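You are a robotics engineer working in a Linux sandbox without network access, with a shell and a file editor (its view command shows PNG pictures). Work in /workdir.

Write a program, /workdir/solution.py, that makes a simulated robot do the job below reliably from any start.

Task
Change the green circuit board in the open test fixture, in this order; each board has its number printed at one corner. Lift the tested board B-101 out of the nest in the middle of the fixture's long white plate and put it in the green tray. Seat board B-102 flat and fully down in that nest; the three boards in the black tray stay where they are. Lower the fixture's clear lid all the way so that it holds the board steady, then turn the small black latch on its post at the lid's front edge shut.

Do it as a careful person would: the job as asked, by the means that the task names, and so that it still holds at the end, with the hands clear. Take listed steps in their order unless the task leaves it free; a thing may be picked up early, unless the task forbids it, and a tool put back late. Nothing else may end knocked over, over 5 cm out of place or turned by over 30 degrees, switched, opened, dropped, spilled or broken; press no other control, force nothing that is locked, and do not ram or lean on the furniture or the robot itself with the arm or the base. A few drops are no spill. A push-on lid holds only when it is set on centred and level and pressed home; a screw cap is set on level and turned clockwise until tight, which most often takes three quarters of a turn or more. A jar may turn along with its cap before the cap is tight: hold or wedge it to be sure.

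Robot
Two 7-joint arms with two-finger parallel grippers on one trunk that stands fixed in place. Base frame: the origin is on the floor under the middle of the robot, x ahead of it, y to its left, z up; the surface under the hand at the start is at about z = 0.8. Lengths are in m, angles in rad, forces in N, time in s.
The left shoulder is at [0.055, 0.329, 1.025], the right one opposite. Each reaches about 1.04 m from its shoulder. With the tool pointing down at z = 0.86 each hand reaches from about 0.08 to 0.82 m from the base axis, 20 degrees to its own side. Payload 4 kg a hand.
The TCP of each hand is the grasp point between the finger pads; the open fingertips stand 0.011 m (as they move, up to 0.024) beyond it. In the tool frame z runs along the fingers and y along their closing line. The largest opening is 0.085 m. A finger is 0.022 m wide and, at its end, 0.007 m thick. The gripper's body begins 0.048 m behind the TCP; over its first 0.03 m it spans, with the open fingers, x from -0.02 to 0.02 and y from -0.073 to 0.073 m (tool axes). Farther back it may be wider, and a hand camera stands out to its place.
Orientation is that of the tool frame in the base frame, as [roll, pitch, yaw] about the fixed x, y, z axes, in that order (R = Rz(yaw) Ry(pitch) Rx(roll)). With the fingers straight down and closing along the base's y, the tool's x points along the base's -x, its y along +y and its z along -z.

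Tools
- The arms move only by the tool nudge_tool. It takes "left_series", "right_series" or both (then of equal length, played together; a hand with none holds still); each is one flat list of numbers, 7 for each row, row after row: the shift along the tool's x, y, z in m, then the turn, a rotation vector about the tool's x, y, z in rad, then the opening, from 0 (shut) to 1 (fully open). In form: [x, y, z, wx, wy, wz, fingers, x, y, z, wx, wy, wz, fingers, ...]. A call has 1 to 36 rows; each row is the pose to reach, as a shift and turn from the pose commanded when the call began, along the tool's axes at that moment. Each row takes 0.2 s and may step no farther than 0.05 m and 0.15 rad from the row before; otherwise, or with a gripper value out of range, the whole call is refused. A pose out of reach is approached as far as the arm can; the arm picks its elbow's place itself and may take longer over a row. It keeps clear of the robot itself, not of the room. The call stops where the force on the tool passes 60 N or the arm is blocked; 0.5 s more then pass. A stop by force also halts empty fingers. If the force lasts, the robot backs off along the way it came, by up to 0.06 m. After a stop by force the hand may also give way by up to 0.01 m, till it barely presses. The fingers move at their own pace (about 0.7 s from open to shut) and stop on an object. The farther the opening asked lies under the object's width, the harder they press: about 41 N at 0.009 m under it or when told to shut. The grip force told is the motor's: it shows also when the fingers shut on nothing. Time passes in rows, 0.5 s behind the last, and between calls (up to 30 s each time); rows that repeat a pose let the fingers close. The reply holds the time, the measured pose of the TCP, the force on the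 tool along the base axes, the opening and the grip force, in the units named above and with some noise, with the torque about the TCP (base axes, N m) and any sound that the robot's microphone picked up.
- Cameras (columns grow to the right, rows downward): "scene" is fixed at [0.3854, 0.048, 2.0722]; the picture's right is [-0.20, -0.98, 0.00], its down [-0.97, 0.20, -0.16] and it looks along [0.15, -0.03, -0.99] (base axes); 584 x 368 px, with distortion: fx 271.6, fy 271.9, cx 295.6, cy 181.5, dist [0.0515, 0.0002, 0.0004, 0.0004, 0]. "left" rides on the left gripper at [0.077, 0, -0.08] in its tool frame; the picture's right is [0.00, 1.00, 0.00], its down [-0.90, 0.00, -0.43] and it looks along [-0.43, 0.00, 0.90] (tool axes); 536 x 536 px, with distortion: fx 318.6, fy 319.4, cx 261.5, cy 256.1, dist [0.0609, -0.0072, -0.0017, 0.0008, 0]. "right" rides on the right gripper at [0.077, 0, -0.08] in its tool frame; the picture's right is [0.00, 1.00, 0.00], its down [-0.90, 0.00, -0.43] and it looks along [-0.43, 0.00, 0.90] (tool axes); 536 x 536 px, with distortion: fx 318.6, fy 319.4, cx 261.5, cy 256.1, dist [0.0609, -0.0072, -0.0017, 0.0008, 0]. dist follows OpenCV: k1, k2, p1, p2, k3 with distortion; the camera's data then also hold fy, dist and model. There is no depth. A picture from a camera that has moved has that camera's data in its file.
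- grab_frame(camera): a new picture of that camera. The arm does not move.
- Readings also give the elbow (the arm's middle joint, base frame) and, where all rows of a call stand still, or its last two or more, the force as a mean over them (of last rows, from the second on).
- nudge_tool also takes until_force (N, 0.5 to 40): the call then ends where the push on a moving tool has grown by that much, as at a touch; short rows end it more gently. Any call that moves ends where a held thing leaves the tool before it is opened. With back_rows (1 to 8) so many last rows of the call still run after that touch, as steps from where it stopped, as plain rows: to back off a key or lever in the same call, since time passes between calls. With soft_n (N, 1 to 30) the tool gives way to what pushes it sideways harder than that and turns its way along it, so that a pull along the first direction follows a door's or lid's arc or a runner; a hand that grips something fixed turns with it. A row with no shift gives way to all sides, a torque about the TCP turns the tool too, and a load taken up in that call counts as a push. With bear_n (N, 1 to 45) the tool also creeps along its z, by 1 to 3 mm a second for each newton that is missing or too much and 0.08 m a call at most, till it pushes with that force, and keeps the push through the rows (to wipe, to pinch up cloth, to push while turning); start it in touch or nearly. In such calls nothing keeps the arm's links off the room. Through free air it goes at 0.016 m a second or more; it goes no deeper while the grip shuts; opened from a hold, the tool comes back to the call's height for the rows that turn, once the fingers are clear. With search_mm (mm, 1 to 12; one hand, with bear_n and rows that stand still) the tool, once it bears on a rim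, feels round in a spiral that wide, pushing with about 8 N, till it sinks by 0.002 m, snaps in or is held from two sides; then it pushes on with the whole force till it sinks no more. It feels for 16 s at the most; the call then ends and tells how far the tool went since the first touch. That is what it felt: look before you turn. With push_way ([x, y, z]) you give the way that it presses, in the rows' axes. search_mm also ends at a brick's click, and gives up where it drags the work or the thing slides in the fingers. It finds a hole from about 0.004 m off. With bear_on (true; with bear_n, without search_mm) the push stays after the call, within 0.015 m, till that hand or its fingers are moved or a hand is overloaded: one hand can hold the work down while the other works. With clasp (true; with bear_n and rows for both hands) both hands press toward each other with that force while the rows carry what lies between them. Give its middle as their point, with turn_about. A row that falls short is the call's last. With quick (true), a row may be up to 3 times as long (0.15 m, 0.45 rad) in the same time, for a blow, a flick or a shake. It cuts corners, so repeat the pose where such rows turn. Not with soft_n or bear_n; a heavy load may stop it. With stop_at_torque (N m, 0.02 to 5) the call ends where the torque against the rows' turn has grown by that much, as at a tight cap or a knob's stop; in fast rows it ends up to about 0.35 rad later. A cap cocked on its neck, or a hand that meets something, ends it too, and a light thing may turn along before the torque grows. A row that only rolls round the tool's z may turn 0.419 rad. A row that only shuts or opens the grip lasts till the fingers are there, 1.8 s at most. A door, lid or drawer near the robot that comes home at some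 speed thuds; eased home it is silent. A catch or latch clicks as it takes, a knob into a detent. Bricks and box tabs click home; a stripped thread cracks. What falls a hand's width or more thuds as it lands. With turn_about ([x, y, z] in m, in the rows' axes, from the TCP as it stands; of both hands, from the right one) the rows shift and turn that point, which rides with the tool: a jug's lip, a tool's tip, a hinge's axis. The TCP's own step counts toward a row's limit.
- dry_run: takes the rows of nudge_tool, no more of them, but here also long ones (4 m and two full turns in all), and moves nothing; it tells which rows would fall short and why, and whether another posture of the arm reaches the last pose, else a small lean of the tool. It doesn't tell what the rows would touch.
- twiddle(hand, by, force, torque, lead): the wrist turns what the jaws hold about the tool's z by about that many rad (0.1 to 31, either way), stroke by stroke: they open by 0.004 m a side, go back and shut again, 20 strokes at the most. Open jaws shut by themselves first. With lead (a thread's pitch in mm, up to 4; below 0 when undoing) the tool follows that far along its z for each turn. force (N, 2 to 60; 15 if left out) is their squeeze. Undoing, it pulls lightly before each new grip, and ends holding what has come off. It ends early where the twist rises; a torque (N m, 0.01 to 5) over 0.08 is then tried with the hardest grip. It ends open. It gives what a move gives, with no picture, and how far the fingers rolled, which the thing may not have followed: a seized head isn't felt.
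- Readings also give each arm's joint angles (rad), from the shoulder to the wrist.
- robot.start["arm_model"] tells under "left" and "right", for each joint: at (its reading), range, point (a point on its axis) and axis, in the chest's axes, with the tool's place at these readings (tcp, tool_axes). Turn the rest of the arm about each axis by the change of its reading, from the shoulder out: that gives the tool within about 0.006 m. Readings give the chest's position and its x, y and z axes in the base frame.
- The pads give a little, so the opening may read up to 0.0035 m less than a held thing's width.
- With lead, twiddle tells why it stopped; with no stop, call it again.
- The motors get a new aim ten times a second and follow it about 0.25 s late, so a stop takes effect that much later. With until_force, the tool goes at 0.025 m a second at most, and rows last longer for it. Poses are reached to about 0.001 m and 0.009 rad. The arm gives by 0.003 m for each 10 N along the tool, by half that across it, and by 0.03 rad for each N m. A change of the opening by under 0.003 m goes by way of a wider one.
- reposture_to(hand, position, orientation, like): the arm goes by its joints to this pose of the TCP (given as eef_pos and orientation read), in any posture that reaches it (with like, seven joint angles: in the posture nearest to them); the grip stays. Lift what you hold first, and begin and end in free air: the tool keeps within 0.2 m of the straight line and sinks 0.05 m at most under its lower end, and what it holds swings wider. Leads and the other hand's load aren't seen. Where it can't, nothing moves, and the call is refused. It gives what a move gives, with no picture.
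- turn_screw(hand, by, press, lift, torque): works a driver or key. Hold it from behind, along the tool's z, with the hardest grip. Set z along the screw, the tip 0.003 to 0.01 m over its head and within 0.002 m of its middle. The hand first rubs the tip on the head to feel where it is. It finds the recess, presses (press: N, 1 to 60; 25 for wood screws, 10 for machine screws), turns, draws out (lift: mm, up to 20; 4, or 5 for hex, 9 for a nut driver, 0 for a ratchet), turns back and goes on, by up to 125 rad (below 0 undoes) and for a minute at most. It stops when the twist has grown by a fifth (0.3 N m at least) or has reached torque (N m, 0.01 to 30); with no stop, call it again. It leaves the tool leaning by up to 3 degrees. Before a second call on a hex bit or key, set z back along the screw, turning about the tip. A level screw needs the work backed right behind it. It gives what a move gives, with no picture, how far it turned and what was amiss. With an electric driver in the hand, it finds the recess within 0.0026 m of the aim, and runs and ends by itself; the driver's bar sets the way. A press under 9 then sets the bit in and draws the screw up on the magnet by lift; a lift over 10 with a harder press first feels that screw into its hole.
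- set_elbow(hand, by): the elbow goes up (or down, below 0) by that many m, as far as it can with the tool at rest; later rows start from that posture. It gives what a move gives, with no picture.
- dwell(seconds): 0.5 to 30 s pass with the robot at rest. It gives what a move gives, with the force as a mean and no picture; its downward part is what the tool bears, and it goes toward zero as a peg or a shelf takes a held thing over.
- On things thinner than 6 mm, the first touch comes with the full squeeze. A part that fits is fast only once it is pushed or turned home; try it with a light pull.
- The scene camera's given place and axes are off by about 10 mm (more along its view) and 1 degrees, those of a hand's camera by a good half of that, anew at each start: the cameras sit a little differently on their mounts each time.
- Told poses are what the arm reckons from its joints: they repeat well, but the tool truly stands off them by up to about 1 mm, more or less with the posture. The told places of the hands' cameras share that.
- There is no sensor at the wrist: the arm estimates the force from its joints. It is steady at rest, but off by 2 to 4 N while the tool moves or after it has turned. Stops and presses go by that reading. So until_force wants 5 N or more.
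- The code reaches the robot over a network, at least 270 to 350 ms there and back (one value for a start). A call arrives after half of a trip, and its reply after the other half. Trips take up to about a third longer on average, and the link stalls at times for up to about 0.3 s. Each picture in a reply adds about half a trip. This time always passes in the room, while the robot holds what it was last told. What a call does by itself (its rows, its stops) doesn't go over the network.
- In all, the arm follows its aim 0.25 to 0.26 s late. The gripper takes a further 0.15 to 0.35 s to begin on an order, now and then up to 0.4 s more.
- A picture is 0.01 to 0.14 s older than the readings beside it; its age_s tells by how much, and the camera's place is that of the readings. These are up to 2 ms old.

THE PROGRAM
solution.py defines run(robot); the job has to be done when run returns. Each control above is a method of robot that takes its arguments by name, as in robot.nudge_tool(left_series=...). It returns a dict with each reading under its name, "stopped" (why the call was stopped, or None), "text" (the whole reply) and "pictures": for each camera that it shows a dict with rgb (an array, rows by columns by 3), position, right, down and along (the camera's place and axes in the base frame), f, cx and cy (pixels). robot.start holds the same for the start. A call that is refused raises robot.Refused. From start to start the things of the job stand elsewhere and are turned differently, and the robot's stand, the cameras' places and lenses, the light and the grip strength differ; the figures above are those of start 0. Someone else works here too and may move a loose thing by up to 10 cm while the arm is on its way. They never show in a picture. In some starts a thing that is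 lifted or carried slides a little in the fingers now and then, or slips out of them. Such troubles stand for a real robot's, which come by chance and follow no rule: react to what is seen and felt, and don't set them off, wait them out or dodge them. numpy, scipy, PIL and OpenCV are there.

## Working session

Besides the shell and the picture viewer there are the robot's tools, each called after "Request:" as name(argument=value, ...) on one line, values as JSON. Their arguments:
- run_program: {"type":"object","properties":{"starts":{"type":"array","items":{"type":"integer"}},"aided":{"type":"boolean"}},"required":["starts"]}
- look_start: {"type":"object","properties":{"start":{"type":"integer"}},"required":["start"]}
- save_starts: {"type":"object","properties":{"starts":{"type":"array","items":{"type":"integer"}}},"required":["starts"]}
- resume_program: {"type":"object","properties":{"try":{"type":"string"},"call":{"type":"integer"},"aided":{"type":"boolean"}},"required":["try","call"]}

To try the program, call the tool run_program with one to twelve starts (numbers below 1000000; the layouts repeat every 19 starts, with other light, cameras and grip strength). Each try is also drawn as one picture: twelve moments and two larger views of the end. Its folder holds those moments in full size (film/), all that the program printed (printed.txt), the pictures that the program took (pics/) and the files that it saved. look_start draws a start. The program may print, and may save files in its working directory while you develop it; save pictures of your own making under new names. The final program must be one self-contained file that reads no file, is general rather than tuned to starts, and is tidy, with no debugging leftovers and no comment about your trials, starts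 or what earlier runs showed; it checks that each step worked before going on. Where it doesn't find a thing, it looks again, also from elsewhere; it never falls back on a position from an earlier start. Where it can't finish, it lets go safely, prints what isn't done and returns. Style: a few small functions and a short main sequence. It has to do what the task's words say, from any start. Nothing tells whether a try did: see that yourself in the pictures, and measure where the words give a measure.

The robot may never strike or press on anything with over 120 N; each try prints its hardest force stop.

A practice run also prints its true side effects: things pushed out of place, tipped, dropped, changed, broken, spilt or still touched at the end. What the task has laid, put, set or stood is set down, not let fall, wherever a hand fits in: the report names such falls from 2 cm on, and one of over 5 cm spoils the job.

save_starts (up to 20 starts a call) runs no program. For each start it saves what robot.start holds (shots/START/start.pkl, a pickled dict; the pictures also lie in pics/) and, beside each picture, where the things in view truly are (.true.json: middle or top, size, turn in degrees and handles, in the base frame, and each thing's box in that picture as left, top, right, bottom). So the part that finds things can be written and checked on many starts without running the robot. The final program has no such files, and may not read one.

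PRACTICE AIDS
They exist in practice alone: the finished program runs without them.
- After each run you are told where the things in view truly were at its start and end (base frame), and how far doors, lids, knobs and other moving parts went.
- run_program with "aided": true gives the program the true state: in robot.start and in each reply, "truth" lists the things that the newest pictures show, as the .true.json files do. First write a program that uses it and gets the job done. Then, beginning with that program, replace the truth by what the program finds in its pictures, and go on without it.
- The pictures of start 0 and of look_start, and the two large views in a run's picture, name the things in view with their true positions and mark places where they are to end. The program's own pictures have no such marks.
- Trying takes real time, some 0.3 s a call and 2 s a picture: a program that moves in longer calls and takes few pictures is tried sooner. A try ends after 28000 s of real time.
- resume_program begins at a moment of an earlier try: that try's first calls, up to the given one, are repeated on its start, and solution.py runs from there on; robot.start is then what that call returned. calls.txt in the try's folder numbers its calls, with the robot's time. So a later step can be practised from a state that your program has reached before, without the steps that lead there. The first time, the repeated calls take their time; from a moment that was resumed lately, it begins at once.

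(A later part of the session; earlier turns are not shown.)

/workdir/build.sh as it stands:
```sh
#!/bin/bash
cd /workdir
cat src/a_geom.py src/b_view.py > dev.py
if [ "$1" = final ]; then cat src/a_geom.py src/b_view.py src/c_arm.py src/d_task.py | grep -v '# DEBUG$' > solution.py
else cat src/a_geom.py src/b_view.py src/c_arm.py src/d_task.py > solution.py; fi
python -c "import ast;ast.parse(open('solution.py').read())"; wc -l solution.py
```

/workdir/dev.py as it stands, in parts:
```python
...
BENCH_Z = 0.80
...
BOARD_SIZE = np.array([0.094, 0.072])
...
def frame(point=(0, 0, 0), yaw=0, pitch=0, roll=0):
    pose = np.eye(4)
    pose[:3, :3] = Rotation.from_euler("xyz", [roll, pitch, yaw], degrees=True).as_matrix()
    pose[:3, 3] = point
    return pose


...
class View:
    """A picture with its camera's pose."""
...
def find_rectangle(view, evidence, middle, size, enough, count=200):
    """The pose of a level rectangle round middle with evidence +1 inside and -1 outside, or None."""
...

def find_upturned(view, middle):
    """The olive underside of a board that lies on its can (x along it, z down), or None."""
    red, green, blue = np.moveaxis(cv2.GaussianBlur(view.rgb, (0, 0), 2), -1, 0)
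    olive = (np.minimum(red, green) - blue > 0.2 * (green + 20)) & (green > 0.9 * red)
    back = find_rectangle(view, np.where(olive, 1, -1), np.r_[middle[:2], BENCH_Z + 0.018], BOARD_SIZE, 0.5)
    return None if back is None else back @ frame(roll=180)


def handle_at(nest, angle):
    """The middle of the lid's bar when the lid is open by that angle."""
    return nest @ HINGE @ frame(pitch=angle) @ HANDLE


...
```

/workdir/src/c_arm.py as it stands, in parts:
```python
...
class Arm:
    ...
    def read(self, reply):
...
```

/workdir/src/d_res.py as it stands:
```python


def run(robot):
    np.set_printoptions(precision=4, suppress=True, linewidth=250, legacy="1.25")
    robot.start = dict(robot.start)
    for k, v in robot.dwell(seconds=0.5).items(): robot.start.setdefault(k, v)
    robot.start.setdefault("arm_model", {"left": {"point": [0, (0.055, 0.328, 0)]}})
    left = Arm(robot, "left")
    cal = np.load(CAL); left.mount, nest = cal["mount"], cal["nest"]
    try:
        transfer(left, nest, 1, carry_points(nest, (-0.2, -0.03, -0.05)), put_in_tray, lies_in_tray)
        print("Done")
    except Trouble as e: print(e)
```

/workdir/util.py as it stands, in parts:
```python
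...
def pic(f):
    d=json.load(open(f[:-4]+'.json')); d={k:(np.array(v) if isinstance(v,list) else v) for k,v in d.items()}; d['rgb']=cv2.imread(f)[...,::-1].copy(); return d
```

```bash
cd /workdir && cat src/d_task.py
```

```text
# ------------------------------------------------------------------ finding

def calibrate(arm, board):
    """Fit the camera's place on the hand so that views of the board from several sides agree."""
    sightings = []
    middle = np.r_[carry_points(board, (0.015, 0, 0))[:2], NEST_Z]
    for aside, yaw, lean in ((0.06, 0, 25), (0, -45, 28), (0, 0, 50), (0, 25, 32), (-0.06, 0, 25), (0, 0, 25)):
        arm.move(arm.eye_on(middle + (0, aside, 0), 0.18, yaw, lean))
        view = arm.look()
        pose = board_near(view, board)
        if pose is not None:
            sightings.append((view.told, inv(view.camera) @ pose))
    if len(sightings) < 5:
        return None

    def misses(x):
        corners = carry_points(frame(x[6:9], x[9]), BOARD_HULL)
        off = [carry_points(told @ twist(x) @ seen, BOARD_HULL) - corners for told, seen in sightings]
        return np.r_[1000 * np.ravel(off), 30 * x[:3], 15 * x[3:6]]

    x = optimize.least_squares(misses, np.r_[np.zeros(6), board[:3, 3], yaw_of(board)], x_scale="jac").x
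    log("   mount", 1000 * x[:6], "board", 1000 * x[6:9], x[9], "rms", misses(x).std())  # DEBUG
    arm.mount = twist(x)
    return frame(x[6:9], x[9])


def find_nest(arm):
    """The nest's pose, from the board in it and the blocks round that."""
    for x, y in ((0.58, 0.13), (0.58, 0.28), (0.56, -0.02), (0.64, 0.15)):
        arm.move(hand_at((x, y, NEST_Z + 0.22)))
        for board in boards_in(arm.look(), (NEST_Z, NEST_Z - 0.02, NEST_Z + 0.02)):
            board = calibrate(arm, board) if abs(board[2, 3] - NEST_Z) < 0.04 else None
            if board is not None:
                view = arm.look()
                seen = fit_board(view, board)[0]
                blocks = view.fit(seen, [(NEST_BLOCKS, 0.002), (NEST_BLOCKS, 0.001)], stiff=200)
                off = inv(seen) @ blocks
                log("   blocks", 1000 * off[:3, 3], yaw_of(off), view.agreement(blocks, NEST_BLOCKS))  # DEBUG
                if view.agreement(blocks, NEST_BLOCKS) > 0.4:
                    return board @ frame((*off[:2, 3], 0), yaw_of(off))
    raise Trouble("the nest was not found")


def inspect(arm, nest, board, digit):
    """The board's pose from close by, or None if it isn't there or its number ends otherwise."""
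    for over in ((0.035, -0.015, 0), (0.06, -0.045, 0), (0.06, 0.015, 0)):
        if hover(arm, nest, carry_points(board, over), 0.19, yaw_of(board)):
            view = arm.look()
            board = board_near(view, board)
            if board is None:
                return None
            read = last_digit(view, board)
            if read is not None:
                return board if read == digit else None
    return None


def find_board(arm, nest, digit, near):
    """Look for the board round the point near, then all over the work area."""
    area = [(-0.45, 0), (-0.25, -0.05), (-0.05, 0), (-0.45, -0.28), (-0.25, -0.28), (-0.42, 0.15)]
    spots = sorted((np.r_[nest[:2, 3] + offset, BENCH_Z + 0.05] for offset in area), key=lambda spot: norm(spot - near))
    for spot in [near] + 2 * spots:
        if hover(arm, nest, spot, 0.3, 0):
            view, others = arm.look(), []
            upturned = find_upturned(view, spot)
            if upturned is not None:
                return upturned
            heights = sorted(BENCH_Z + np.array([0.003, 0.025, 0.08, 0.1]), key=lambda z: abs(z - near[2]))
            for guess in boards_in(view, heights):
                if all(apart(guess, other) > 0.03 for other in others):
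                    others.append(guess)
                    board = inspect(arm, nest, guess, digit)
                    if board is not None:
                        return board
    raise Trouble(f"board B-10{digit} was not found")


def locate_tray(arm, nest):
    """The green tray's rough pose, from the scene camera or else from the hand's."""
    middle = np.array([0.3, nest[1, 3] - 0.25, BENCH_Z])
    tray = find_tray(View(arm.robot.grab_frame(camera="scene")["pictures"]["scene"]), middle)
    for aside in (0, -0.15, 0.15, 0.3):
        if tray is None and hover(arm, nest, middle + (0, aside, 0), 0.36, -45):
            tray = find_tray(arm.look(), middle, None if arm.held is None else arm.pose @ arm.held)
    if tray is None:
        raise Trouble("the green tray was not found")
    return tray


# ------------------------------------------------------------------ handling a board

def grasp(turn, lean):
    """The tool in the board's frame when it grips the can with the fingertips just over the board."""
    tips = hand_at((0.003, 0, 0.005 + 0.011 * np.sin(np.radians(lean))), 0, lean)
    return frame((0.006, 0.010, 0), turn) @ tips @ frame((0, 0, -0.022))


def check_hold(arm):
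    """Measure anew how the board sits in the fingers; returns the view."""
    view = arm.look()
    board = board_at(view, arm.pose @ arm.held)
    if board is None: log("   held NOT seen")  # DEBUG
    if board is not None and apart(board, arm.pose @ arm.held) < 0.025:
        d = inv(arm.pose @ arm.held) @ board; log("   held moved", 1000 * d[:3, 3], round(yaw_of(d), 1), round(tilt_of(d), 1))  # DEBUG
        arm.held = inv(arm.pose) @ board
    return view


def pick_up(arm, nest, board):
    """Grip the board by its can and lift it; False if it has moved or the grip missed."""
    arm.opening = 0.062
    holds = [grasp(turn, lean) for turn in (0, 180) for lean in (LEAN, 36, 15, 46)]
    chosen = travel(arm, nest, [raised(board @ hold, 0.035) for hold in holds], below=0.035)
    if chosen is None:
        raise Trouble("a board lies where it cannot be gripped")
    hold = holds[chosen]
    seen, agreement = fit_board(arm.look(), board)
    log("   before grip", seen[:3, 3], round(yaw_of(seen), 1), round(tilt_of(seen), 1), round(agreement, 2))  # DEBUG
    if agreement < 0.5 or apart(seen, board) > 0.01:
        return False
    arm.settle(seen @ raised(hold, 0.02))
    if arm.move(seen @ hold, step=0.005, until_force=10):
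        arm.grip(0)
    if abs(arm.gap - CAN_WIDTH) > 0.004:
        arm.release()
        return False
    arm.held = inv(arm.pose) @ seen
    arm.move(raised(arm.pose, 0.025), step=0.008)
    check_hold(arm)
    return True


def carry(arm, nest, places, height):
    """Bring the held board over the first of the places that can be reached; returns that one."""
    chosen = travel(arm, nest, [raised(place, height) @ inv(arm.held) for place in places], below=height)
    return None if chosen is None else places[chosen]


def set_down(arm, place):
    """Lower the held board onto the place and let go; False if it doesn't come to rest there."""
    for _ in range(2):
        check_hold(arm)
        arm.settle(raised(place, 0.01) @ inv(arm.held))
    arm.move(raised(place, -0.003) @ inv(arm.held), step=0.002, until_force=7)
    check_hold(arm)
    if carry_points(inv(place) @ arm.pose @ arm.held, BOARD_HULL[:4])[:, 2].max() > 0.003:
        arm.move(raised(arm.pose, 0.015), step=0.008)
        return False
    arm.release()
    return True


def put_in_tray(arm, nest):
    """Carry the held board to the tray, following it if it is moved; returns where it was put."""
    tray, height = locate_tray(arm, nest), 0.045
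    for _ in range(8):
        places = [tray @ frame(yaw=turn) for turn in (0, 90, 180, 270)]
        place = carry(arm, nest, sorted(places, key=lambda pose: abs(yaw_of(pose) + 30)), height)
        if place is None:
            raise Trouble("the green tray is out of reach")
        seen = find_tray(check_hold(arm), tray[:3, 3], arm.pose @ arm.held)
        if seen is None:
            tray, height = locate_tray(arm, nest), 0.1
        elif apart(seen, tray) < 0.008 and set_down(arm, place):
            return place
        else:
            tray, height = seen, 0.045
    raise Trouble("the board does not go into the green tray")


def lies_in_tray(arm, nest, board):
    if board[2, 3] > BENCH_Z + 0.008 or tilt_of(board) > 4 or not hover(arm, nest, board[:3, 3], 0.26, yaw_of(board)):
        return False
    tray = find_tray(arm.look(), board[:3, 3], board)
    return tray is not None and np.all(
        abs(carry_points(inv(tray) @ board, BOARD_HULL)[:, :2]) < TRAY_SIZE / 2)


def put_in_nest(arm, nest):
    """Seat the held board, or lay it down for a new grip if this one doesn't reach; returns where it was put."""
    if abs(yaw_of(inv(arm.held))) < 90 and carry(arm, nest, [nest], 0.025) is not None:
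        for _ in range(4):
            if set_down(arm, nest):
                return nest
    return lay_aside(arm, nest)


def lay_aside(arm, nest):
    """Lay the held board on the free bench before the fixture, turned so that it is easy to grip."""
    tray = locate_tray(arm, nest)
    places = [frame((nest[0, 3] - 0.39, nest[1, 3] + y, nest[2, 3] - NEST_Z + BENCH_Z), yaw)
              for y in (0, 0.06, -0.06, 0.12) for yaw in (70, 100, 40)]
    place = carry(arm, nest, [pose for pose in places if apart(pose, tray) > 0.18], 0.04)
    if place is None or not any(set_down(arm, place) for _ in range(3)):
        raise Trouble("the board cannot be laid down for a new grip")
    return place


def lies_in_nest(arm, nest, board):
    corners = BOARD_HULL[:4]
    off = carry_points(inv(nest) @ board, corners) - corners
    log("   off nest", 1000 * off.ravel())  # DEBUG
    return abs(off[:, :2]).max() < 0.003 and abs(off[:, 2]).max() < 0.0025


def slide_clear(arm, nest, back):
    """Press on an upturned board and slide it into the free strip, with its long side pointing ahead."""
    x, y, z = (inv(nest) @ back)[:3, 3]
    turn = (yaw_of(back) + 45) % 180 - 45
    stops = [((x, y), 0), ((x, -0.12), 0), ((min(x, -0.18), STRIP[1, 3]), 0.5), (STRIP[:2, 3], 1)]
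    way = [nest @ hand_at((*point, z), turn * (0.5 - part) - 25, 45) @ frame((0, 0, -0.028))
           for point, part in stops]
    arm.opening = 0.03
    if travel(arm, nest, [raised(way[0], 0.04)], below=0.02) is None:
        raise Trouble("a board lies upside down where it cannot be reached")
    arm.move(raised(way[0], -0.015), step=0.004, until_force=6)
    arm.move(*[raised(pose, (arm.aim - way[0])[2, 3]) for pose in way[1:]],
             step=0.02, bear_n=8, push_way=(-arm.aim[2, :3]).tolist())
    arm.go_home()


def turn_over(arm, nest, back):
    """Grip an upturned board by its long edges, roll it round, stand it on the bench and let it tip back."""
    hold = frame(back[:3, 3], yaw_of(back)) @ hand_at((-0.03, 0, 0.006), 0, 55)
    if travel(arm, nest, [raised(hold, 0.045)], below=0.045) is None:
        raise Trouble("a board lies upside down where it cannot be gripped")
    if arm.move(hold, step=0.005, until_force=8):
        arm.grip(0.064)
        arm.move(raised(hold, 0.085))
        rolls = [[arm.aim @ frame(yaw=angle) for angle in np.linspace(0, end, 27)] for end in (180, -180)]
        if arm.gap > 0.067 and any(arm.reaches(*roll) and arm.move(*roll, turn=8) for roll in rolls):
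            arm.move(frame((0.04, 0, -0.045)) @ arm.aim, step=0.004, until_force=6)
        arm.grip(0.085)
    arm.go_home()


def transfer(arm, nest, digit, near, put, arrived):
    """Fetch and put the board whose number ends in digit till it is seen to have arrived."""
    for _ in range(14):
        arm.opening = 0.085
        board = find_board(arm, nest, digit, near)
        if tilt_of(board) > 90:
            clear = apart(board, nest @ STRIP) < 0.03 and abs(yaw_of(board)) < 20
            (turn_over if clear else slide_clear)(arm, nest, board)
            near = (nest @ STRIP)[:3, 3]
        elif arrived(arm, nest, board):
            return
        else:
            try:
                near = (put(arm, nest) if pick_up(arm, nest, board) else board)[:3, 3]
            except Slipped:
                near = arm.pose[:3, 3] - (0, 0, 0.06)
    raise Trouble(f"board B-10{digit} did not get to its place")


# ------------------------------------------------------------------ lid and latch

def on_handle(nest, angle, back=0.008):
    """The tool with its fingers above and below the lid's bar, or so far back from there."""
    return hand_at(handle_at(nest, angle)[:3, 3], yaw_of(nest), 62) @ frame((0, 0, -back), -90)


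def front_view(arm, nest):
    arm.opening = 0.085
    arm.go_home()
    arm.move(arm.eye_on(carry_points(nest, (-0.10, -0.09, 0.03)), 0.2))
    return arm.look()


def lower_lid(arm, nest):
    """Lead the lid down by its handle, and see that it lies shut."""
    for about in (70, 70, 85, 55, 40, 25, 10):
        arm.opening = 0.026
        arm.go_home()
        arm.move(on_handle(nest, about, 0.13))
        angle = lid_angle(arm.look(), nest, about)
        if angle is not None:
            arm.move(on_handle(nest, angle, 0.05))
            arm.move(on_handle(nest, angle), until_force=10)
            arm.grip(0.007)
            arc = [on_handle(nest, a) for a in np.linspace(angle, 4, 24)[1:]]
            if 0.008 < arm.gap < 0.013 and arm.move(*arc):
                arm.move(on_handle(nest, -0.6), step=0.002, until_force=12)
            arm.grip(0.026)
            back = arm.pose @ frame((0, 0, -0.055))
            arm.move(back, raised(back, 0.1))
        angle = lid_angle(front_view(arm, nest), nest, 0)
        if angle is not None and angle < 1.5:
            return
    raise Trouble("the lid does not lie shut")


def on_latch(nest, angle):
    """The tool with its fingertips on both sides of the latch's wing."""
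    return nest @ LATCH @ frame(yaw=angle) @ hand_at((-0.0085, 0, 0.0047)) @ frame((0, 0, -0.024))


def shut_latch(arm, watcher, nest):
    """Turn the latch by its wing till the other hand's camera sees it shut."""
    for _ in range(4):
        angle = latch_angle(front_view(watcher, nest), nest)
        watcher.move(raised(watcher.pose, 0.1), hand_at(carry_points(nest, (-0.2, 0.2, 0.24))))
        if angle is not None and angle < 7:
            return
        if angle is not None:
            arm.opening = 0.016
            above = raised(on_latch(nest, angle), 0.02)
            arm.move(raised(above, 0.1), above)
            arm.settle(above)
            if arm.move(on_latch(nest, angle), step=0.003, until_force=8):
                arm.grip(0.002)
                arm.move(*[on_latch(nest, a) for a in np.linspace(angle, -2, 24)[1:]])
                arm.grip(0.016)
            arm.move(raised(arm.pose, 0.04), step=0.01)
            arm.go_home()
    raise Trouble("the latch is not seen shut")


def let_go(arm):
    """Set down what the hand holds where it is, and rise from there."""
    if arm.held is not None:
        arm.held = None
        arm.move(raised(arm.pose, BENCH_Z + 0.02 - arm.pose[2, 3]), until_force=7)
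        arm.release()
    arm.rise()


def run(robot):
    np.set_printoptions(precision=4, suppress=True, linewidth=250, legacy="1.25")  # DEBUG
    left, right = Arm(robot, "left"), Arm(robot, "right")
    to_do = ["put B-101 in the green tray", "seat B-102 in the nest", "lower the lid", "shut the latch"]
    try:
        right.go_home()
        left.go_home()
        nest = find_nest(left)
        transfer(left, nest, 1, nest[:3, 3], put_in_tray, lies_in_tray)
        log("STEP", to_do[0])  # DEBUG
        to_do.pop(0)
        transfer(left, nest, 2, carry_points(nest, (-0.45, 0, -0.1)), put_in_nest, lies_in_nest)
        log("STEP", to_do[0])  # DEBUG
        to_do.pop(0)
        lower_lid(left, nest)
        log("STEP", to_do[0])  # DEBUG
        to_do.pop(0)
        shut_latch(right, left, nest)
        print("Done.")
    except (Trouble, robot.Refused) as trouble:
        print(f"Stopped: {trouble}. Not done: {', '.join(to_do)}.")
        let_go(left)
        let_go(right)
```

```bash
cd /workdir && ls runs/017_start5 runs/017_start5/pics | head -40; cat runs/017_start5/printed.txt | head -60; cat src/d_drop.py
```

```text
runs/017_start5:
cal.npz
calls.txt
film
film.png
log.txt
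pics
printed.txt
solution.py

runs/017_start5/pics:
000_left.json
000_left.png
000_right.json
000_right.png
000_scene.json
000_scene.png
001_left.json
001_left.png
002_right.json
002_right.png
010_left.json
010_left.png
012_left.json
012_left.png
015_left.json
015_left.png
017_left.json
017_left.png
020_left.json
020_left.png
022_left.json
022_left.png
024_left.json
024_left.png
025_left.json
025_left.png
027_scene.json
027_scene.png
031_left.json
   slipped
drop up -192 [([-203, -37, -68], 91, 0)]
drop up -179 [([-189, -40, -68], 93, 0)]
   slipped
drop down -179 [([-147, -27, -92], 91, 180)]
   slid [([-240, -145, -92], 6, 180)]
   turned [([-289, -150, -92], 6, 0)]
drop up -128 [([-162, 21, -89], 116, 168)]
   slid [([-231, -136, -89], 22, 167)]
   slid [([-227, -130, -92], 26, 180)]
   slid [([-237, -146, -92], 1, 180)]
   turned [([-237, -146, -92], 1, 180)]
   turned [([-237, -146, -92], 1, 180)]
   turned [([-237, -146, -92], 1, 180)]
   turned [([-237, -146, -92], 1, 180)]
   turned [([-237, -146, -92], 1, 180)]
   turned [([-237, -146, -92], 1, 180)]
   turned [([-237, -147, -92], 1, 180)]
   turned [([-237, -147, -92], 1, 180)]
   turned [([-237, -147, -92], 1, 180)]
   turned [([-237, -147, -92], 2, 180)]
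   turned [([-237, -147, -92], 2, 180)]
   turned [([-237, -147, -92], 2, 180)]
   turned [([-237, -147, -92], 2, 180)]
   turned [([-236, -147, -92], 2, 180)]
   turned [([-236, -147, -92], 2, 180)]


def run(robot):
    import random
    np.set_printoptions(precision=4, suppress=True, linewidth=250, legacy="1.25")
    left, right = Arm(robot, "left"), Arm(robot, "right")
    right.go_home(); left.go_home()
    nest = find_nest(left)
    random.seed(int(1e6 * left.mount[0, 3]))
    np.savez("cal.npz", mount=left.mount, nest=nest)
    def truth():
        r = robot.grab_frame(camera="scene")["truth"]
        r = r["things"] if isinstance(r, dict) else r
        return [((1000 * (t["centre"] - nest[:3, 3])).round().astype(int).tolist(), round(t["yaw"]), t["tilt"]) for t in r if t["name"] == "circuit board" and t["centre"][1] > nest[1, 3] - 0.5 and t["centre"][0] > nest[0, 3] - 0.36]
    near = nest[:3, 3]
    tray = locate_tray(left, nest)
    try:
      for n in range(26):
        left.opening = 0.085
        t0 = robot.dwell(seconds=0.5)["clock"]
        board = find_board(left, nest, 1, near)
        t1 = round(robot.dwell(seconds=0.5)["clock"] - t0)
        if t1 > 20: print("   found after", t1, "s")
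        if tilt_of(board) > 90:
            clear = apart(board, nest @ STRIP) < 0.03 and abs(yaw_of(board)) < 20
            (turn_over if clear else slide_clear)(left, nest, board)
            near = (nest @ STRIP)[:3, 3]
            print("   turned" if clear else "   slid", truth()); continue
        near = board[:3, 3]
        try:
            if not pick_up(left, nest, board):
                print("   missed"); continue
            if abs(yaw_of(inv(left.held))) > 90:
                near = lay_aside(left, nest)[:3, 3]; print("   laid aside"); continue
            up = random.random() < 0.5
            ends = [raised(nest, 0.025), raised(frame(tray[:3, 3], -30), 0.045)]
            if up: ends = ends[::-1]
            if travel(left, nest, [ends[0] @ inv(left.held)]) is None: print("   no travel")
            load = np.c_[carry_points(left.held, LOAD[:, :3]), LOAD[:, 3]]
            goal = ends[1] @ inv(left.held)
            way = between([left.aim] + route(left, nest, goal, left.turns_to(goal)[0], np.vstack([HAND, load])), 0.04, 7)[:36]
            xs = np.array([(inv(nest) @ w @ left.held)[0, 3] for w in way])
            want = random.uniform(*RANGE)
            k = int(abs(xs - want).argmin())
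            way = way[:k + 2]
            rows = left.series(way)["left_series"]
            for i in range(max(0, k - 1), len(way)): rows[7 * i + 6] = 0.73
            at = (inv(nest) @ way[min(k, len(way) - 1)] @ left.held)[:3, 3]
            left.held = None; left.opening = 0.062; left.aim = way[-1]
            left.read(robot.nudge_tool(left_series=rows))
            near = left.pose[:3, 3] - (0, 0, 0.06)
            left.move(raised(left.pose, 0.1))
            log("DROP", n)
            print("drop", "up" if up else "down", round(1000 * at[0]), truth())
        except Slipped:
            print("   slipped"); near = left.pose[:3, 3] - (0, 0, 0.06)
    except Trouble as e:
        print(e)
RANGE = (-0.2, -0.115)
```

```bash
cd /workdir && cut -c1-230 runs/017_start2/log.txt | grep -n "rectangle\|SLIP\|stop\|Stop" | head -80; cat runs/017_start2/printed.txt | head -60
```

```text
23:   rectangle [0.17 0.15] 0.92 (array([ 0.3212, -0.333 ,  0.822 ]), 6)
25:   rectangle [0.094 0.072] 0.5 None
43:   rectangle [0.094 0.072] 0.5 None
61:   rectangle [0.094 0.072] 0.5 None
87:   rectangle [0.094 0.072] 0.5 None
107:   rectangle [0.094 0.072] 0.87 (array([0.6318, 0.1417, 0.818 ]), -66)
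109:l 203.4 14 [0.615  0.1312 0.8228] miss [-0.4  0.6 25.6] yaw 32 F [-1.5, 1.2, -0.6] 0.0301 [ 1.3  1.   1.   1.8 -0.   0.4 -1.2] stopped in row 10 (left hand): the force on the tool changed by as much as was asked; the commanded pos
115:   rectangle [0.094 0.072] 0.91 (array([ 0.558 , -0.0124,  0.818 ]), 15)
117:l 239.4 10 [ 0.529  -0.0201  0.824 ] miss [-1.8 -0.5 15.2] yaw 15 F [-1.5, 0.3, 0.9] 0.0853 [ 1.5  1.   0.7  1.8  0.9  0.4 -2.2] stopped in row 9 (left hand): the force on the tool changed by as much as was asked; the commanded po
121:   rectangle [0.094 0.072] 0.91 (array([ 0.558 , -0.0124,  0.818 ]), 15)
123:l 258.8 10 [ 0.529  -0.0201  0.824 ] miss [-0.5  0.9 15.3] yaw 15 F [-1.6, 2.0, 2.6] 0.0853 [ 1.5  1.   0.7  1.8  0.9  0.4 -2.2] stopped in row 9 (left hand): the force on the tool changed by as much as was asked; the commanded po
127:   rectangle [0.094 0.072] 0.91 (array([ 0.558 , -0.0145,  0.818 ]), 12)
129:l 277.9 10 [ 0.5287 -0.0207  0.824 ] miss [-1.2  1.1 15.1] yaw 12 F [0.5, -1.5, 2.4] 0.0853 [ 1.6  1.   0.8  1.8  0.9  0.3 -2.2] stopped in row 9 (left hand): the force on the tool changed by as much as was asked; the commanded po
133:   rectangle [0.094 0.072] 0.91 (array([ 0.558 , -0.0124,  0.818 ]), 15)
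135:l 297.3 10 [ 0.529  -0.0201  0.824 ] miss [-0.7 -0.3 15.5] yaw 15 F [-1.2, 0.8, 1.3] 0.0853 [ 1.5  1.   0.8  1.8  0.9  0.4 -2.2] stopped in row 9 (left hand): the force on the tool changed by as much as was asked; the commanded po
139:   rectangle [0.094 0.072] 0.91 (array([ 0.558 , -0.0124,  0.818 ]), 15)
141:l 316.5 10 [ 0.529  -0.0201  0.824 ] miss [ 0.2 -0.9 15.6] yaw 15 F [0.1, -0.7, 3.1] 0.0853 [ 1.5  1.   0.7  1.8  1.   0.5 -2.3] stopped in row 9 (left hand): the force on the tool changed by as much as was asked; the commanded po
145:   rectangle [0.094 0.072] 0.91 (array([ 0.558 , -0.0124,  0.818 ]), 15)
147:l 335.6 10 [ 0.529  -0.0201  0.824 ] miss [-1.7 -0.1 15.3] yaw 15 F [0.1, 1.1, 1.7] 0.0853 [ 1.5  1.   0.8  1.8  0.9  0.4 -2.2] stopped in row 9 (left hand): the force on the tool changed by as much as was asked; the commanded pos
151:   rectangle [0.094 0.072] 0.91 (array([ 0.558 , -0.0124,  0.818 ]), 15)
153:l 354.7 10 [ 0.529  -0.0201  0.824 ] miss [-0.1 -1.  15.4] yaw 15 F [1.5, 1.1, 1.3] 0.0853 [ 1.5  1.   0.7  1.8  1.   0.5 -2.2] stopped in row 9 (left hand): the force on the tool changed by as much as was asked; the commanded pos
157:   rectangle [0.094 0.072] 0.91 (array([ 0.558 , -0.0124,  0.818 ]), 15)
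159:l 373.9 10 [ 0.529  -0.0201  0.824 ] miss [-0.2 -0.3 15.1] yaw 15 F [-0.1, -0.4, 1.6] 0.0853 [ 1.5  1.   0.7  1.8  1.   0.5 -2.3] stopped in row 9 (left hand): the force on the tool changed by as much as was asked; the commanded p
163:   rectangle [0.094 0.072] 0.91 (array([ 0.558 , -0.0124,  0.818 ]), 15)
165:l 393.1 10 [ 0.529  -0.0201  0.824 ] miss [-2.4 -0.4 15. ] yaw 15 F [-1.5, -1.1, 2.3] 0.0853 [ 1.5  1.   0.7  1.8  0.9  0.4 -2.2] stopped in row 9 (left hand): the force on the tool changed by as much as was asked; the commanded p
169:   rectangle [0.094 0.072] 0.91 (array([ 0.558 , -0.0145,  0.818 ]), 12)
171:l 412.3 10 [ 0.5287 -0.0207  0.824 ] miss [ 0.3 -0.2 15.5] yaw 12 F [-3.0, -1.9, 1.8] 0.0853 [ 1.6  1.   0.8  1.8  0.9  0.4 -2.2] stopped in row 9 (left hand): the force on the tool changed by as much as was asked; the commanded p
175:   rectangle [0.094 0.072] 0.91 (array([ 0.558 , -0.0145,  0.818 ]), 15)
177:l 431.4 10 [ 0.529  -0.0223  0.824 ] miss [-2.2 -0.5 15.4] yaw 15 F [0.8, 0.1, 2.0] 0.0853 [ 1.5  1.   0.7  1.8  1.   0.5 -2.2] stopped in row 9 (left hand): the force on the tool changed by as much as was asked; the commanded pos
181:   rectangle [0.094 0.072] 0.91 (array([ 0.558 , -0.0124,  0.818 ]), 15)
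183:l 450.5 10 [ 0.529  -0.0201  0.824 ] miss [ 0.1  1.9 14.8] yaw 15 F [-2.0, -1.6, 1.6] 0.0853 [ 1.5  1.   0.7  1.8  1.   0.5 -2.3] stopped in row 9 (left hand): the force on the tool changed by as much as was asked; the commanded p
187:   rectangle [0.094 0.072] 0.91 (array([ 0.558 , -0.0145,  0.818 ]), 15)
189:l 469.9 10 [ 0.529  -0.0223  0.824 ] miss [-0.9  0.7 14.9] yaw 15 F [0.2, -0.1, 1.1] 0.0853 [ 1.5  1.   0.7  1.8  0.9  0.5 -2.2] stopped in row 9 (left hand): the force on the tool changed by as much as was asked; the commanded po
193:   rectangle [0.094 0.072] 0.91 (array([ 0.558 , -0.0145,  0.818 ]), 15)
195:l 489.0 10 [ 0.529  -0.0223  0.824 ] miss [ 0.4  0.2 15. ] yaw 15 F [0.4, 1.2, -0.4] 0.0853 [ 1.5  1.   0.7  1.8  1.   0.5 -2.2] stopped in row 9 (left hand): the force on the tool changed by as much as was asked; the commanded po
199:   rectangle [0.094 0.072] 0.91 (array([ 0.558 , -0.0145,  0.818 ]), 15)
201:l 508.6 10 [ 0.529  -0.0223  0.824 ] miss [-0.6  0.5 15.2] yaw 15 F [-1.6, 0.0, 2.3] 0.0853 [ 1.5  1.   0.7  1.8  1.   0.5 -2.3] stopped in row 9 (left hand): the force on the tool changed by as much as was asked; the commanded po
205:   rectangle [0.094 0.072] 0.91 (array([ 0.558 , -0.0145,  0.818 ]), 15)
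207:l 528.0 10 [ 0.529  -0.0223  0.824 ] miss [-1.9 -0.5 15.2] yaw 15 F [-2.3, 0.8, 3.2] 0.0853 [ 1.5  1.   0.7  1.8  0.9  0.4 -2.2] stopped in row 9 (left hand): the force on the tool changed by as much as was asked; the commanded po
211:   rectangle [0.094 0.072] 0.91 (array([ 0.558 , -0.0145,  0.818 ]), 15)
213:l 547.0 10 [ 0.529  -0.0223  0.824 ] miss [ 0.2  0.3 15.2] yaw 15 F [-1.9, -0.4, 2.1] 0.0853 [ 1.5  1.   0.7  1.8  1.   0.5 -2.3] stopped in row 9 (left hand): the force on the tool changed by as much as was asked; the commanded p
217:   rectangle [0.094 0.072] 0.91 (array([ 0.558 , -0.0145,  0.818 ]), 15)
219:l 566.0 10 [ 0.529  -0.0223  0.824 ] miss [-0.   0.8 15.3] yaw 15 F [1.0, -0.1, 1.8] 0.0853 [ 1.5  1.   0.7  1.8  1.   0.5 -2.3] stopped in row 9 (left hand): the force on the tool changed by as much as was asked; the commanded po
223:   rectangle [0.094 0.072] 0.91 (array([ 0.558 , -0.0145,  0.818 ]), 15)
225:l 585.1 10 [ 0.529  -0.0223  0.824 ] miss [-1.2 -0.2 15.2] yaw 15 F [-0.9, 0.2, 0.9] 0.0853 [ 1.5  1.   0.7  1.8  0.9  0.4 -2.2] stopped in row 9 (left hand): the force on the tool changed by as much as was asked; the commanded po
229:   rectangle [0.094 0.072] 0.91 (array([ 0.558 , -0.0145,  0.818 ]), 15)
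231:l 604.4 10 [ 0.529  -0.0223  0.824 ] miss [ 0.4  0.7 15. ] yaw 15 F [-0.3, -0.2, 1.9] 0.0853 [ 1.5  1.   0.7  1.8  1.   0.5 -2.2] stopped in row 9 (left hand): the force on the tool changed by as much as was asked; the commanded p
235:   rectangle [0.094 0.072] 0.91 (array([ 0.558 , -0.0145,  0.818 ]), 15)
237:l 623.6 10 [ 0.529  -0.0223  0.824 ] miss [-0.1  0.5 15.4] yaw 15 F [0.7, -0.9, 1.2] 0.0853 [ 1.5  1.   0.7  1.8  1.   0.5 -2.3] stopped in row 9 (left hand): the force on the tool changed by as much as was asked; the commanded po
drop down -128 [([-101, -25, 0], 90, 0)]
drop up -179 [([-141, -38, -91], 92, 0)]
drop up -178 [([-148, -45, -79], 87, 20)]
drop down -130 [([-162, 12, -88], 115, 167)]
   slid [([-235, -142, -88], 14, 167)]
   turned [([-235, -142, -88], 14, 167)]
   turned [([-235, -142, -88], 14, 167)]
   turned [([-235, -142, -88], 14, 167)]
   turned [([-235, -142, -88], 14, 167)]
   turned [([-235, -142, -88], 15, 167)]
   turned [([-235, -142, -88], 15, 167)]
   turned [([-235, -142, -88], 15, 167)]
   turned [([-235, -142, -88], 15, 167)]
   turned [([-235, -142, -88], 15, 167)]
   turned [([-235, -142, -88], 15, 167)]
   turned [([-234, -142, -88], 15, 167)]
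   turned [([-234, -142, -88], 15, 167)]
   turned [([-234, -142, -88], 15, 167)]
   turned [([-234, -142, -88], 15, 167)]
   turned [([-234, -142, -88], 15, 167)]
   turned [([-234, -142, -88], 15, 167)]
   turned [([-234, -142, -88], 15, 167)]
   turned [([-234, -142, -88], 15, 167)]
   turned [([-234, -142, -88], 15, 167)]
   turned [([-234, -143, -88], 15, 167)]
   turned [([-234, -143, -88], 16, 167)]
```

```bash
cd /workdir && ls runs/017_start2/pics | grep png | tr '\n' ' '; echo; ls runs/017_start10/pics | grep png | tr '\n' ' '; echo; ls runs/017_start5/pics | grep png | tr '\n' ' '; cat runs/017_start10/printed.txt; grep rectangle runs/017_start10/log.txt | tail -20; cat mont.py
```

```text
000_left.png 000_right.png 000_scene.png 001_left.png 002_right.png 010_left.png 013_left.png 015_left.png 018_left.png 020_left.png 023_left.png 025_left.png 026_left.png 027_scene.png 031_left.png 035_left.png 040_left.png 048_left.png 054_scene.png 058_left.png 062_left.png 067_left.png 073_left.png 081_scene.png 085_left.png 089_left.png 094_left.png 102_left.png 110_scene.png 114_left.png 118_left.png 122_left.png 130_left.png 136_scene.png 140_left.png 152_scene.png 156_left.png 164_scene.png 168_left.png 176_scene.png 180_left.png 188_scene.png 192_left.png 200_scene.png 204_left.png 212_scene.png 216_left.png 224_scene.png 228_left.png 236_scene.png 240_left.png 247_scene.png 251_left.png 258_scene.png 262_left.png 269_scene.png 273_left.png 280_scene.png 284_left.png 291_scene.png 295_left.png 302_scene.png 306_left.png 313_scene.png 317_left.png 324_scene.png 328_left.png 335_scene.png 339_left.png 346_scene.png 350_left.png 357_scene.png 361_left.png 368_scene.png 372_left.png 379_scene.png 383_left.png 390_scene.png 
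000_left.png 000_right.png 000_scene.png 001_left.png 002_right.png 010_left.png 012_left.png 015_left.png 017_left.png 020_left.png 022_left.png 024_left.png 026_left.png 027_scene.png 031_left.png 035_left.png 040_left.png 046_left.png 052_scene.png 056_left.png 060_left.png 064_left.png 068_left.png 072_left.png 109_left.png 319_left.png 322_left.png 326_left.png 329_left.png 333_left.png 337_left.png 340_left.png 344_left.png 347_left.png 383_left.png 388_left.png 391_left.png 394_left.png 398_left.png 401_left.png 
000_left.png 000_right.png 000_scene.png 001_left.png 002_right.png 010_left.png 012_left.png 015_left.png 017_left.png 020_left.png 022_left.png 024_left.png 025_left.png 027_scene.png 031_left.png 035_left.png 040_left.png 051_left.png 055_left.png 059_left.png 066_left.png 074_scene.png 078_left.png 082_left.png 087_left.png 093_left.png 099_scene.png 103_left.png 107_left.png 111_left.png 117_left.png 124_left.png 127_left.png 132_left.png 139_left.png 145_scene.png 149_left.png 159_scene.png 163_left.png 181_scene.png 185_left.png 189_left.png 194_left.png 199_left.png 206_scene.png 210_left.png 220_scene.png 224_left.png 233_scene.png 237_left.png 246_scene.png 250_left.png 257_scene.png 261_left.png 268_scene.png 272_left.png 279_scene.png 283_left.png 290_scene.png 294_left.png 301_scene.png 305_left.png 312_scene.png 316_left.png 323_scene.png 327_left.png 334_scene.png 338_left.png 345_scene.png 349_left.png 356_scene.png 360_left.png 367_scene.png 371_left.png 378_scene.png 382_left.png 389_scene.png 393_left.png 400_scene.png 404_left.png 411_scene.png drop down -154 [([-157, -37, -88], 83, 167)]
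board B-101 was not found
   rectangle [0.17 0.15] 0.96 (array([ 0.3174, -0.3137,  0.822 ]), -63)
   rectangle [0.094 0.072] 0.5 None
   rectangle [0.094 0.072] 0.5 None
   rectangle [0.094 0.072] 0.5 None
   rectangle [0.094 0.072] 0.5 None
   rectangle [0.094 0.072] 0.5 None
   rectangle [0.094 0.072] 0.5 None
   rectangle [0.094 0.072] 0.5 None
   rectangle [0.094 0.072] 0.5 None
   rectangle [0.094 0.072] 0.5 None
   rectangle [0.094 0.072] 0.5 None
   rectangle [0.094 0.072] 0.5 None
   rectangle [0.094 0.072] 0.5 None
   rectangle [0.094 0.072] 0.5 None
   rectangle [0.094 0.072] 0.5 None
import sys,pickle
from PIL import Image, ImageDraw
def load(f):
    return Image.fromarray(pickle.load(open(f,'rb'))[0]['rgb']) if f.endswith('.pkl') else Image.open(f).convert('RGB')
out,cols,sc=sys.argv[1],int(sys.argv[2]),float(sys.argv[3]); fs=sys.argv[4:]
ims=[load(f) for f in fs]
W=int(max(i.width for i in ims)*sc);H=int(max(i.height for i in ims)*sc)
m=Image.new('RGB',(W*cols,H*((len(ims)+cols-1)//cols)))
for k,(i,f) in enumerate(zip(ims,fs)):
    i=i.resize((int(i.width*sc),int(i.height*sc)),Image.LANCZOS); ImageDraw.Draw(i).text((3,3),'/'.join(f.split('/')[-3:])[-40:],fill=(255,0,255))
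    m.paste(i,((k%cols)*W,(k//cols)*H))
m.save(out)
```

```bash
cd /workdir && python mont.py /tmp/m.png 3 1 runs/017_start2/pics/{130,140,156}_left.png runs/017_start10/pics/056_left.png runs/017_start5/pics/{185,224}_left.png
```

```text
(no output)
```

View /tmp/m.png

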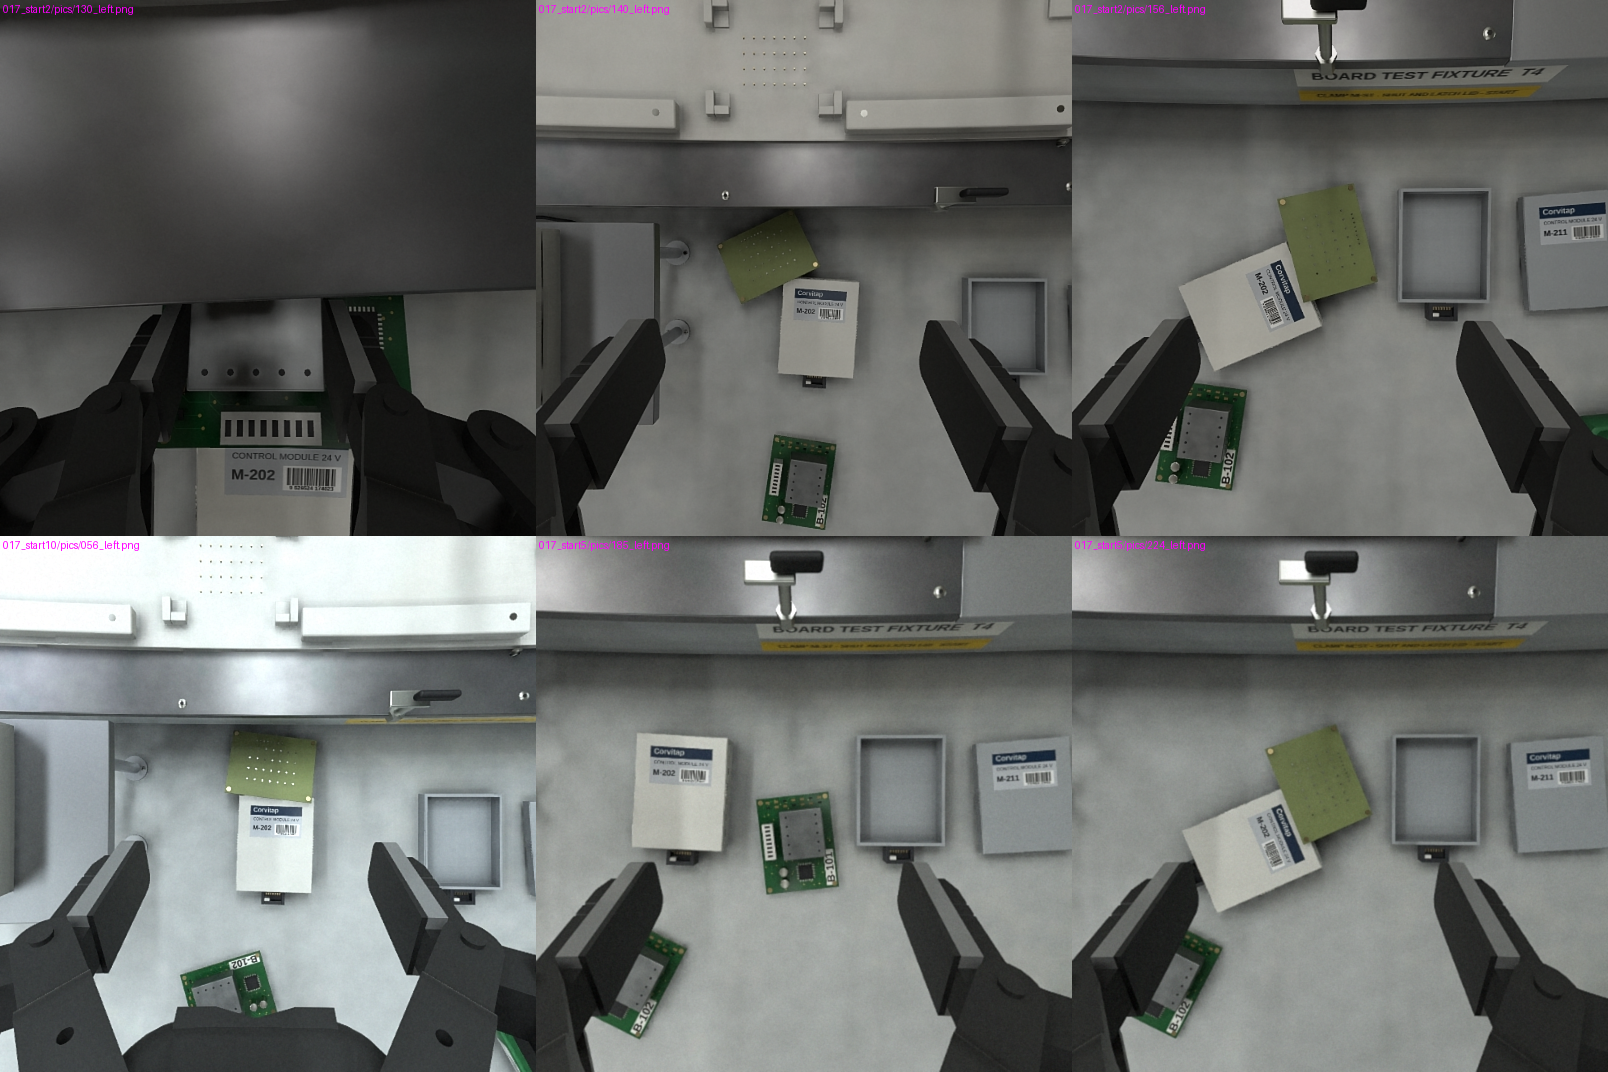

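```bash
cd /workdir && cat t11.py; cat util.py | head -30; python - <<'E'
from PIL import Image
import numpy as np
for f,(u,v) in [('runs/017_start10/pics/056_left.png',(245,215)),('runs/017_start2/pics/140_left.png',(215,270)),('runs/017_start5/pics/224_left.png',(225,240))]:
    a=np.asarray(Image.open(f).convert('RGB')).astype(float)
    print(f,a[v-4:v+5,u-4:u+5].mean((0,1)).round(),np.median(a,axis=(0,1)), a.mean((0,1)).round())
E
```

```text
import sys,glob,time
from dev import *
import dev
from util import pic
np.set_printoptions(precision=4,suppress=True,linewidth=200,legacy="1.25")
out=[]
dev.log=lambda *a:out.append(a)
import inspect
def score(v,m):
    red, green, blue = np.moveaxis(cv2.GaussianBlur(v.rgb, (0, 0), 2), -1, 0)
    olive = (np.minimum(red, green) - blue > 0.2 * (green + 20)) & (green > 0.9 * red)
    find_rectangle(v, np.where(olive, 1, -1), np.r_[m[:2], BENCH_Z + 0.018], BOARD_SIZE, -1); return out[-1][2:]
for run,ids in (('014_start0',(57,61,65,69)),('014_start9',(83,87,92,98)),('010_start6',(90,97,108))):
    for i in ids:
        v=View(pic(f'runs/{run}/pics/{i:03d}_left.png')); t=time.time(); print(run,i,score(v,v.camera[:3,3]),round(time.time()-t,2))
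worst=[]
for f in sorted(glob.glob('runs/015_start*/pics/*left.png'))[::3]:
    v=View(pic(f))
    if v.camera[2,3]>1.08: worst.append((score(v,v.camera[:3,3])[0],f))
print(len(worst),sorted(worst)[-3:])
import json,glob,cv2,numpy as np
def pic(f):
    d=json.load(open(f[:-4]+'.json')); d={k:(np.array(v) if isinstance(v,list) else v) for k,v in d.items()}; d['rgb']=cv2.imread(f)[...,::-1].copy(); return d
runs/017_start10/pics/056_left.png [70. 79. 55.] [155. 164. 167.] [146. 154. 153.]
runs/017_start2/pics/140_left.png [78. 83. 54.] [104. 105. 103.] [98. 98. 94.]
runs/017_start5/pics/224_left.png [100. 109.  72.] [111. 115. 112.] [107. 111. 107.]
```

```bash
cd /workdir && cat res.sh; python - <<'E'
import re
s=open('src/b_view.py').read()
old=s[s.index('def find_upturned'):s.index('def handle_at')]
new='''def find_upturned(view, middle):
    """The olive underside of a board that lies on its can (x along it, z down), or None."""
    red, green, blue = np.moveaxis(cv2.GaussianBlur(view.rgb, (0, 0), 2) / np.median(view.rgb, axis=(0, 1)), -1, 0)
    olive = (np.minimum(red, green) - blue > 0.13 * (green + 0.15)) & (green > 0.9 * red)
    back = find_rectangle(view, np.where(olive, 1, -1), np.r_[middle[:2], BENCH_Z + 0.018], BOARD_SIZE, 0.5)
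    return None if back is None else back @ frame(roll=180)


'''
open('src/b_view.py','w').write(s.replace(old,new))
E
./build.sh
cat > t11.py <<'E'
import sys,glob,time
from dev import *
import dev
from util import pic
np.set_printoptions(precision=4,suppress=True,linewidth=200,legacy="1.25")
out=[]
dev.log=lambda *a:out.append(a)
fr=dev.find_rectangle
dev.find_rectangle=lambda v,e,m,s,en:fr(v,e,m,s,-1)
def score(v,m):
    dev.find_upturned(v,m); return out[-1][2:]
for run,ids in (('014_start0',(57,61,65,69)),('014_start9',(83,87,92,98)),('010_start6',(90,97,108)),('017_start10',(56,60,64,68,72)),('017_start2',(140,156)),('017_start5',(149,163,210,224))):
    for i in ids:
        v=View(pic(f'runs/{run}/pics/{i:03d}_left.png')); t=time.time(); print(run,i,score(v,v.camera[:3,3]),round(time.time()-t,2))
worst=[]
for f in sorted(glob.glob('runs/01[05]_start*/pics/*left.png'))[::2]:
    v=View(pic(f))
    if v.camera[2,3]>1.08: worst.append((score(v,v.camera[:3,3])[0],f))
print(len(worst),sorted(worst)[-8:])
E
python t11.py; grep -n "^13[0-9]\|^14[0-2]" runs/017_start2/calls.txt | cut -c1-100;  grep -n "^20[0-9]" runs/017_start5/calls.txt | cut -c1-100; grep -n "^5[0-6]" runs/017_start10/calls.txt | cut -c1-100
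```

```text
#!/bin/bash
# res.sh RUNFOLDER : resume harness with that run's calibration inlined
cd /workdir; ./build.sh; python - "$1" <<'P'
import sys,numpy as np
c=np.load(f'runs/{sys.argv[1]}/cal.npz')
s=open('src/d_res.py').read().replace("np.load(CAL)","dict(mount=np.array(%r), nest=np.array(%r))"%(c['mount'].tolist(),c['nest'].tolist()))
open('solution.py','a').write(s)
P
909 solution.py
014_start0 57 (0.97, (array([0.5868, 0.1084, 0.818 ]), -81)) 0.12
014_start0 61 (0.11, (array([0.1865, 0.046 , 0.818 ]), -51)) 0.12
014_start0 65 (0.94, (array([0.588 , 0.1081, 0.818 ]), -81)) 0.12
014_start0 69 (0.11, (array([0.2692, 0.2743, 0.818 ]), 39)) 0.12
014_start9 83 (0.97, (array([0.5985, 0.136 , 0.818 ]), -90)) 0.12
014_start9 87 (0.97, (array([0.5996, 0.1348, 0.818 ]), -90)) 0.12
014_start9 92 (0.11, (array([0.0661, 0.1339, 0.818 ]), -51)) 0.12
014_start9 98 (0.58, (array([0.573 , 0.1332, 0.818 ]), -90)) 0.12
010_start6 90 (0.93, (array([0.5702, 0.2124, 0.818 ]), -6)) 0.12
010_start6 97 (0.94, (array([0.5693, 0.2131, 0.818 ]), 0)) 0.12
010_start6 108 (0.83, (array([0.5571, 0.2098, 0.818 ]), 0)) 0.11
017_start10 56 (0.9, (array([0.5892, 0.0397, 0.818 ]), 81)) 0.12
017_start10 60 (0.85, (array([0.5897, 0.0398, 0.818 ]), 81)) 0.12
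017_start10 64 (0.11, (array([ 0.2174, -0.0428,  0.818 ]), -72)) 0.12
017_start10 68 (0.72, (array([0.5889, 0.0423, 0.818 ]), 84)) 0.12
017_start10 72 (0.15, (array([0.5853, 0.01  , 0.818 ]), 81)) 0.12
017_start2 140 (0.94, (array([0.6372, 0.1416, 0.818 ]), -66)) 0.12
017_start2 156 (0.95, (array([ 0.5632, -0.0127,  0.818 ]), 15)) 0.12
017_start5 149 (0.99, (array([0.5934, 0.2056, 0.818 ]), -90)) 0.12
017_start5 163 (0.99, (array([0.5011, 0.088 , 0.818 ]), 6)) 0.12
017_start5 210 (0.94, (array([0.5794, 0.2535, 0.818 ]), -66)) 0.12
017_start5 224 (0.96, (array([0.5084, 0.0964, 0.818 ]), 21)) 0.12
104 [(0.11, 'runs/015_start2/pics/015_left.png'), (0.11, 'runs/015_start4/pics/000_left.png'), (0.11, 'runs/015_start5/pics/000_left.png'), (0.11, 'runs/015_start5/pics/015_left.png'), (0.11, 'runs/015_start7/pics/001_left.png'), (0.93, 'runs/010_start6/pics/090_left.png'), (0.94, 'runs/010_start6/pics/097_left.png'), (0.94, 'runs/010_start6/pics/133_left.png')]
130:130 231.9 s grab_frame
131:131 233.6 s dwell
132:132 233.9 s dry_run
133:133 236.6 s nudge_tool
134:134 239.4 s nudge_tool
135:135 241.7 s nudge_tool
136:136 245.8 s reposture_to
137:137 246.2 s grab_frame
138:138 247.7 s dwell
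139:139 248.2 s dry_run
140:140 250.8 s nudge_tool
141:141 251.2 s grab_frame
142:142 252.9 s dwell
200:200 375.7 s grab_frame
201:201 377.2 s dwell
202:202 377.6 s dry_run
203:203 380.9 s nudge_tool
204:204 381.2 s grab_frame
205:205 382.8 s dwell
206:206 383.2 s dry_run
207:207 386.9 s nudge_tool
208:208 390.1 s nudge_tool
209:209 392.0 s nudge_tool
50:50 81.3 s grab_frame
51:51 84.3 s dry_run
52:52 86.9 s nudge_tool
53:53 87.2 s grab_frame
54:54 91.3 s dry_run
55:55 95.1 s nudge_tool
56:56 95.5 s grab_frame
```

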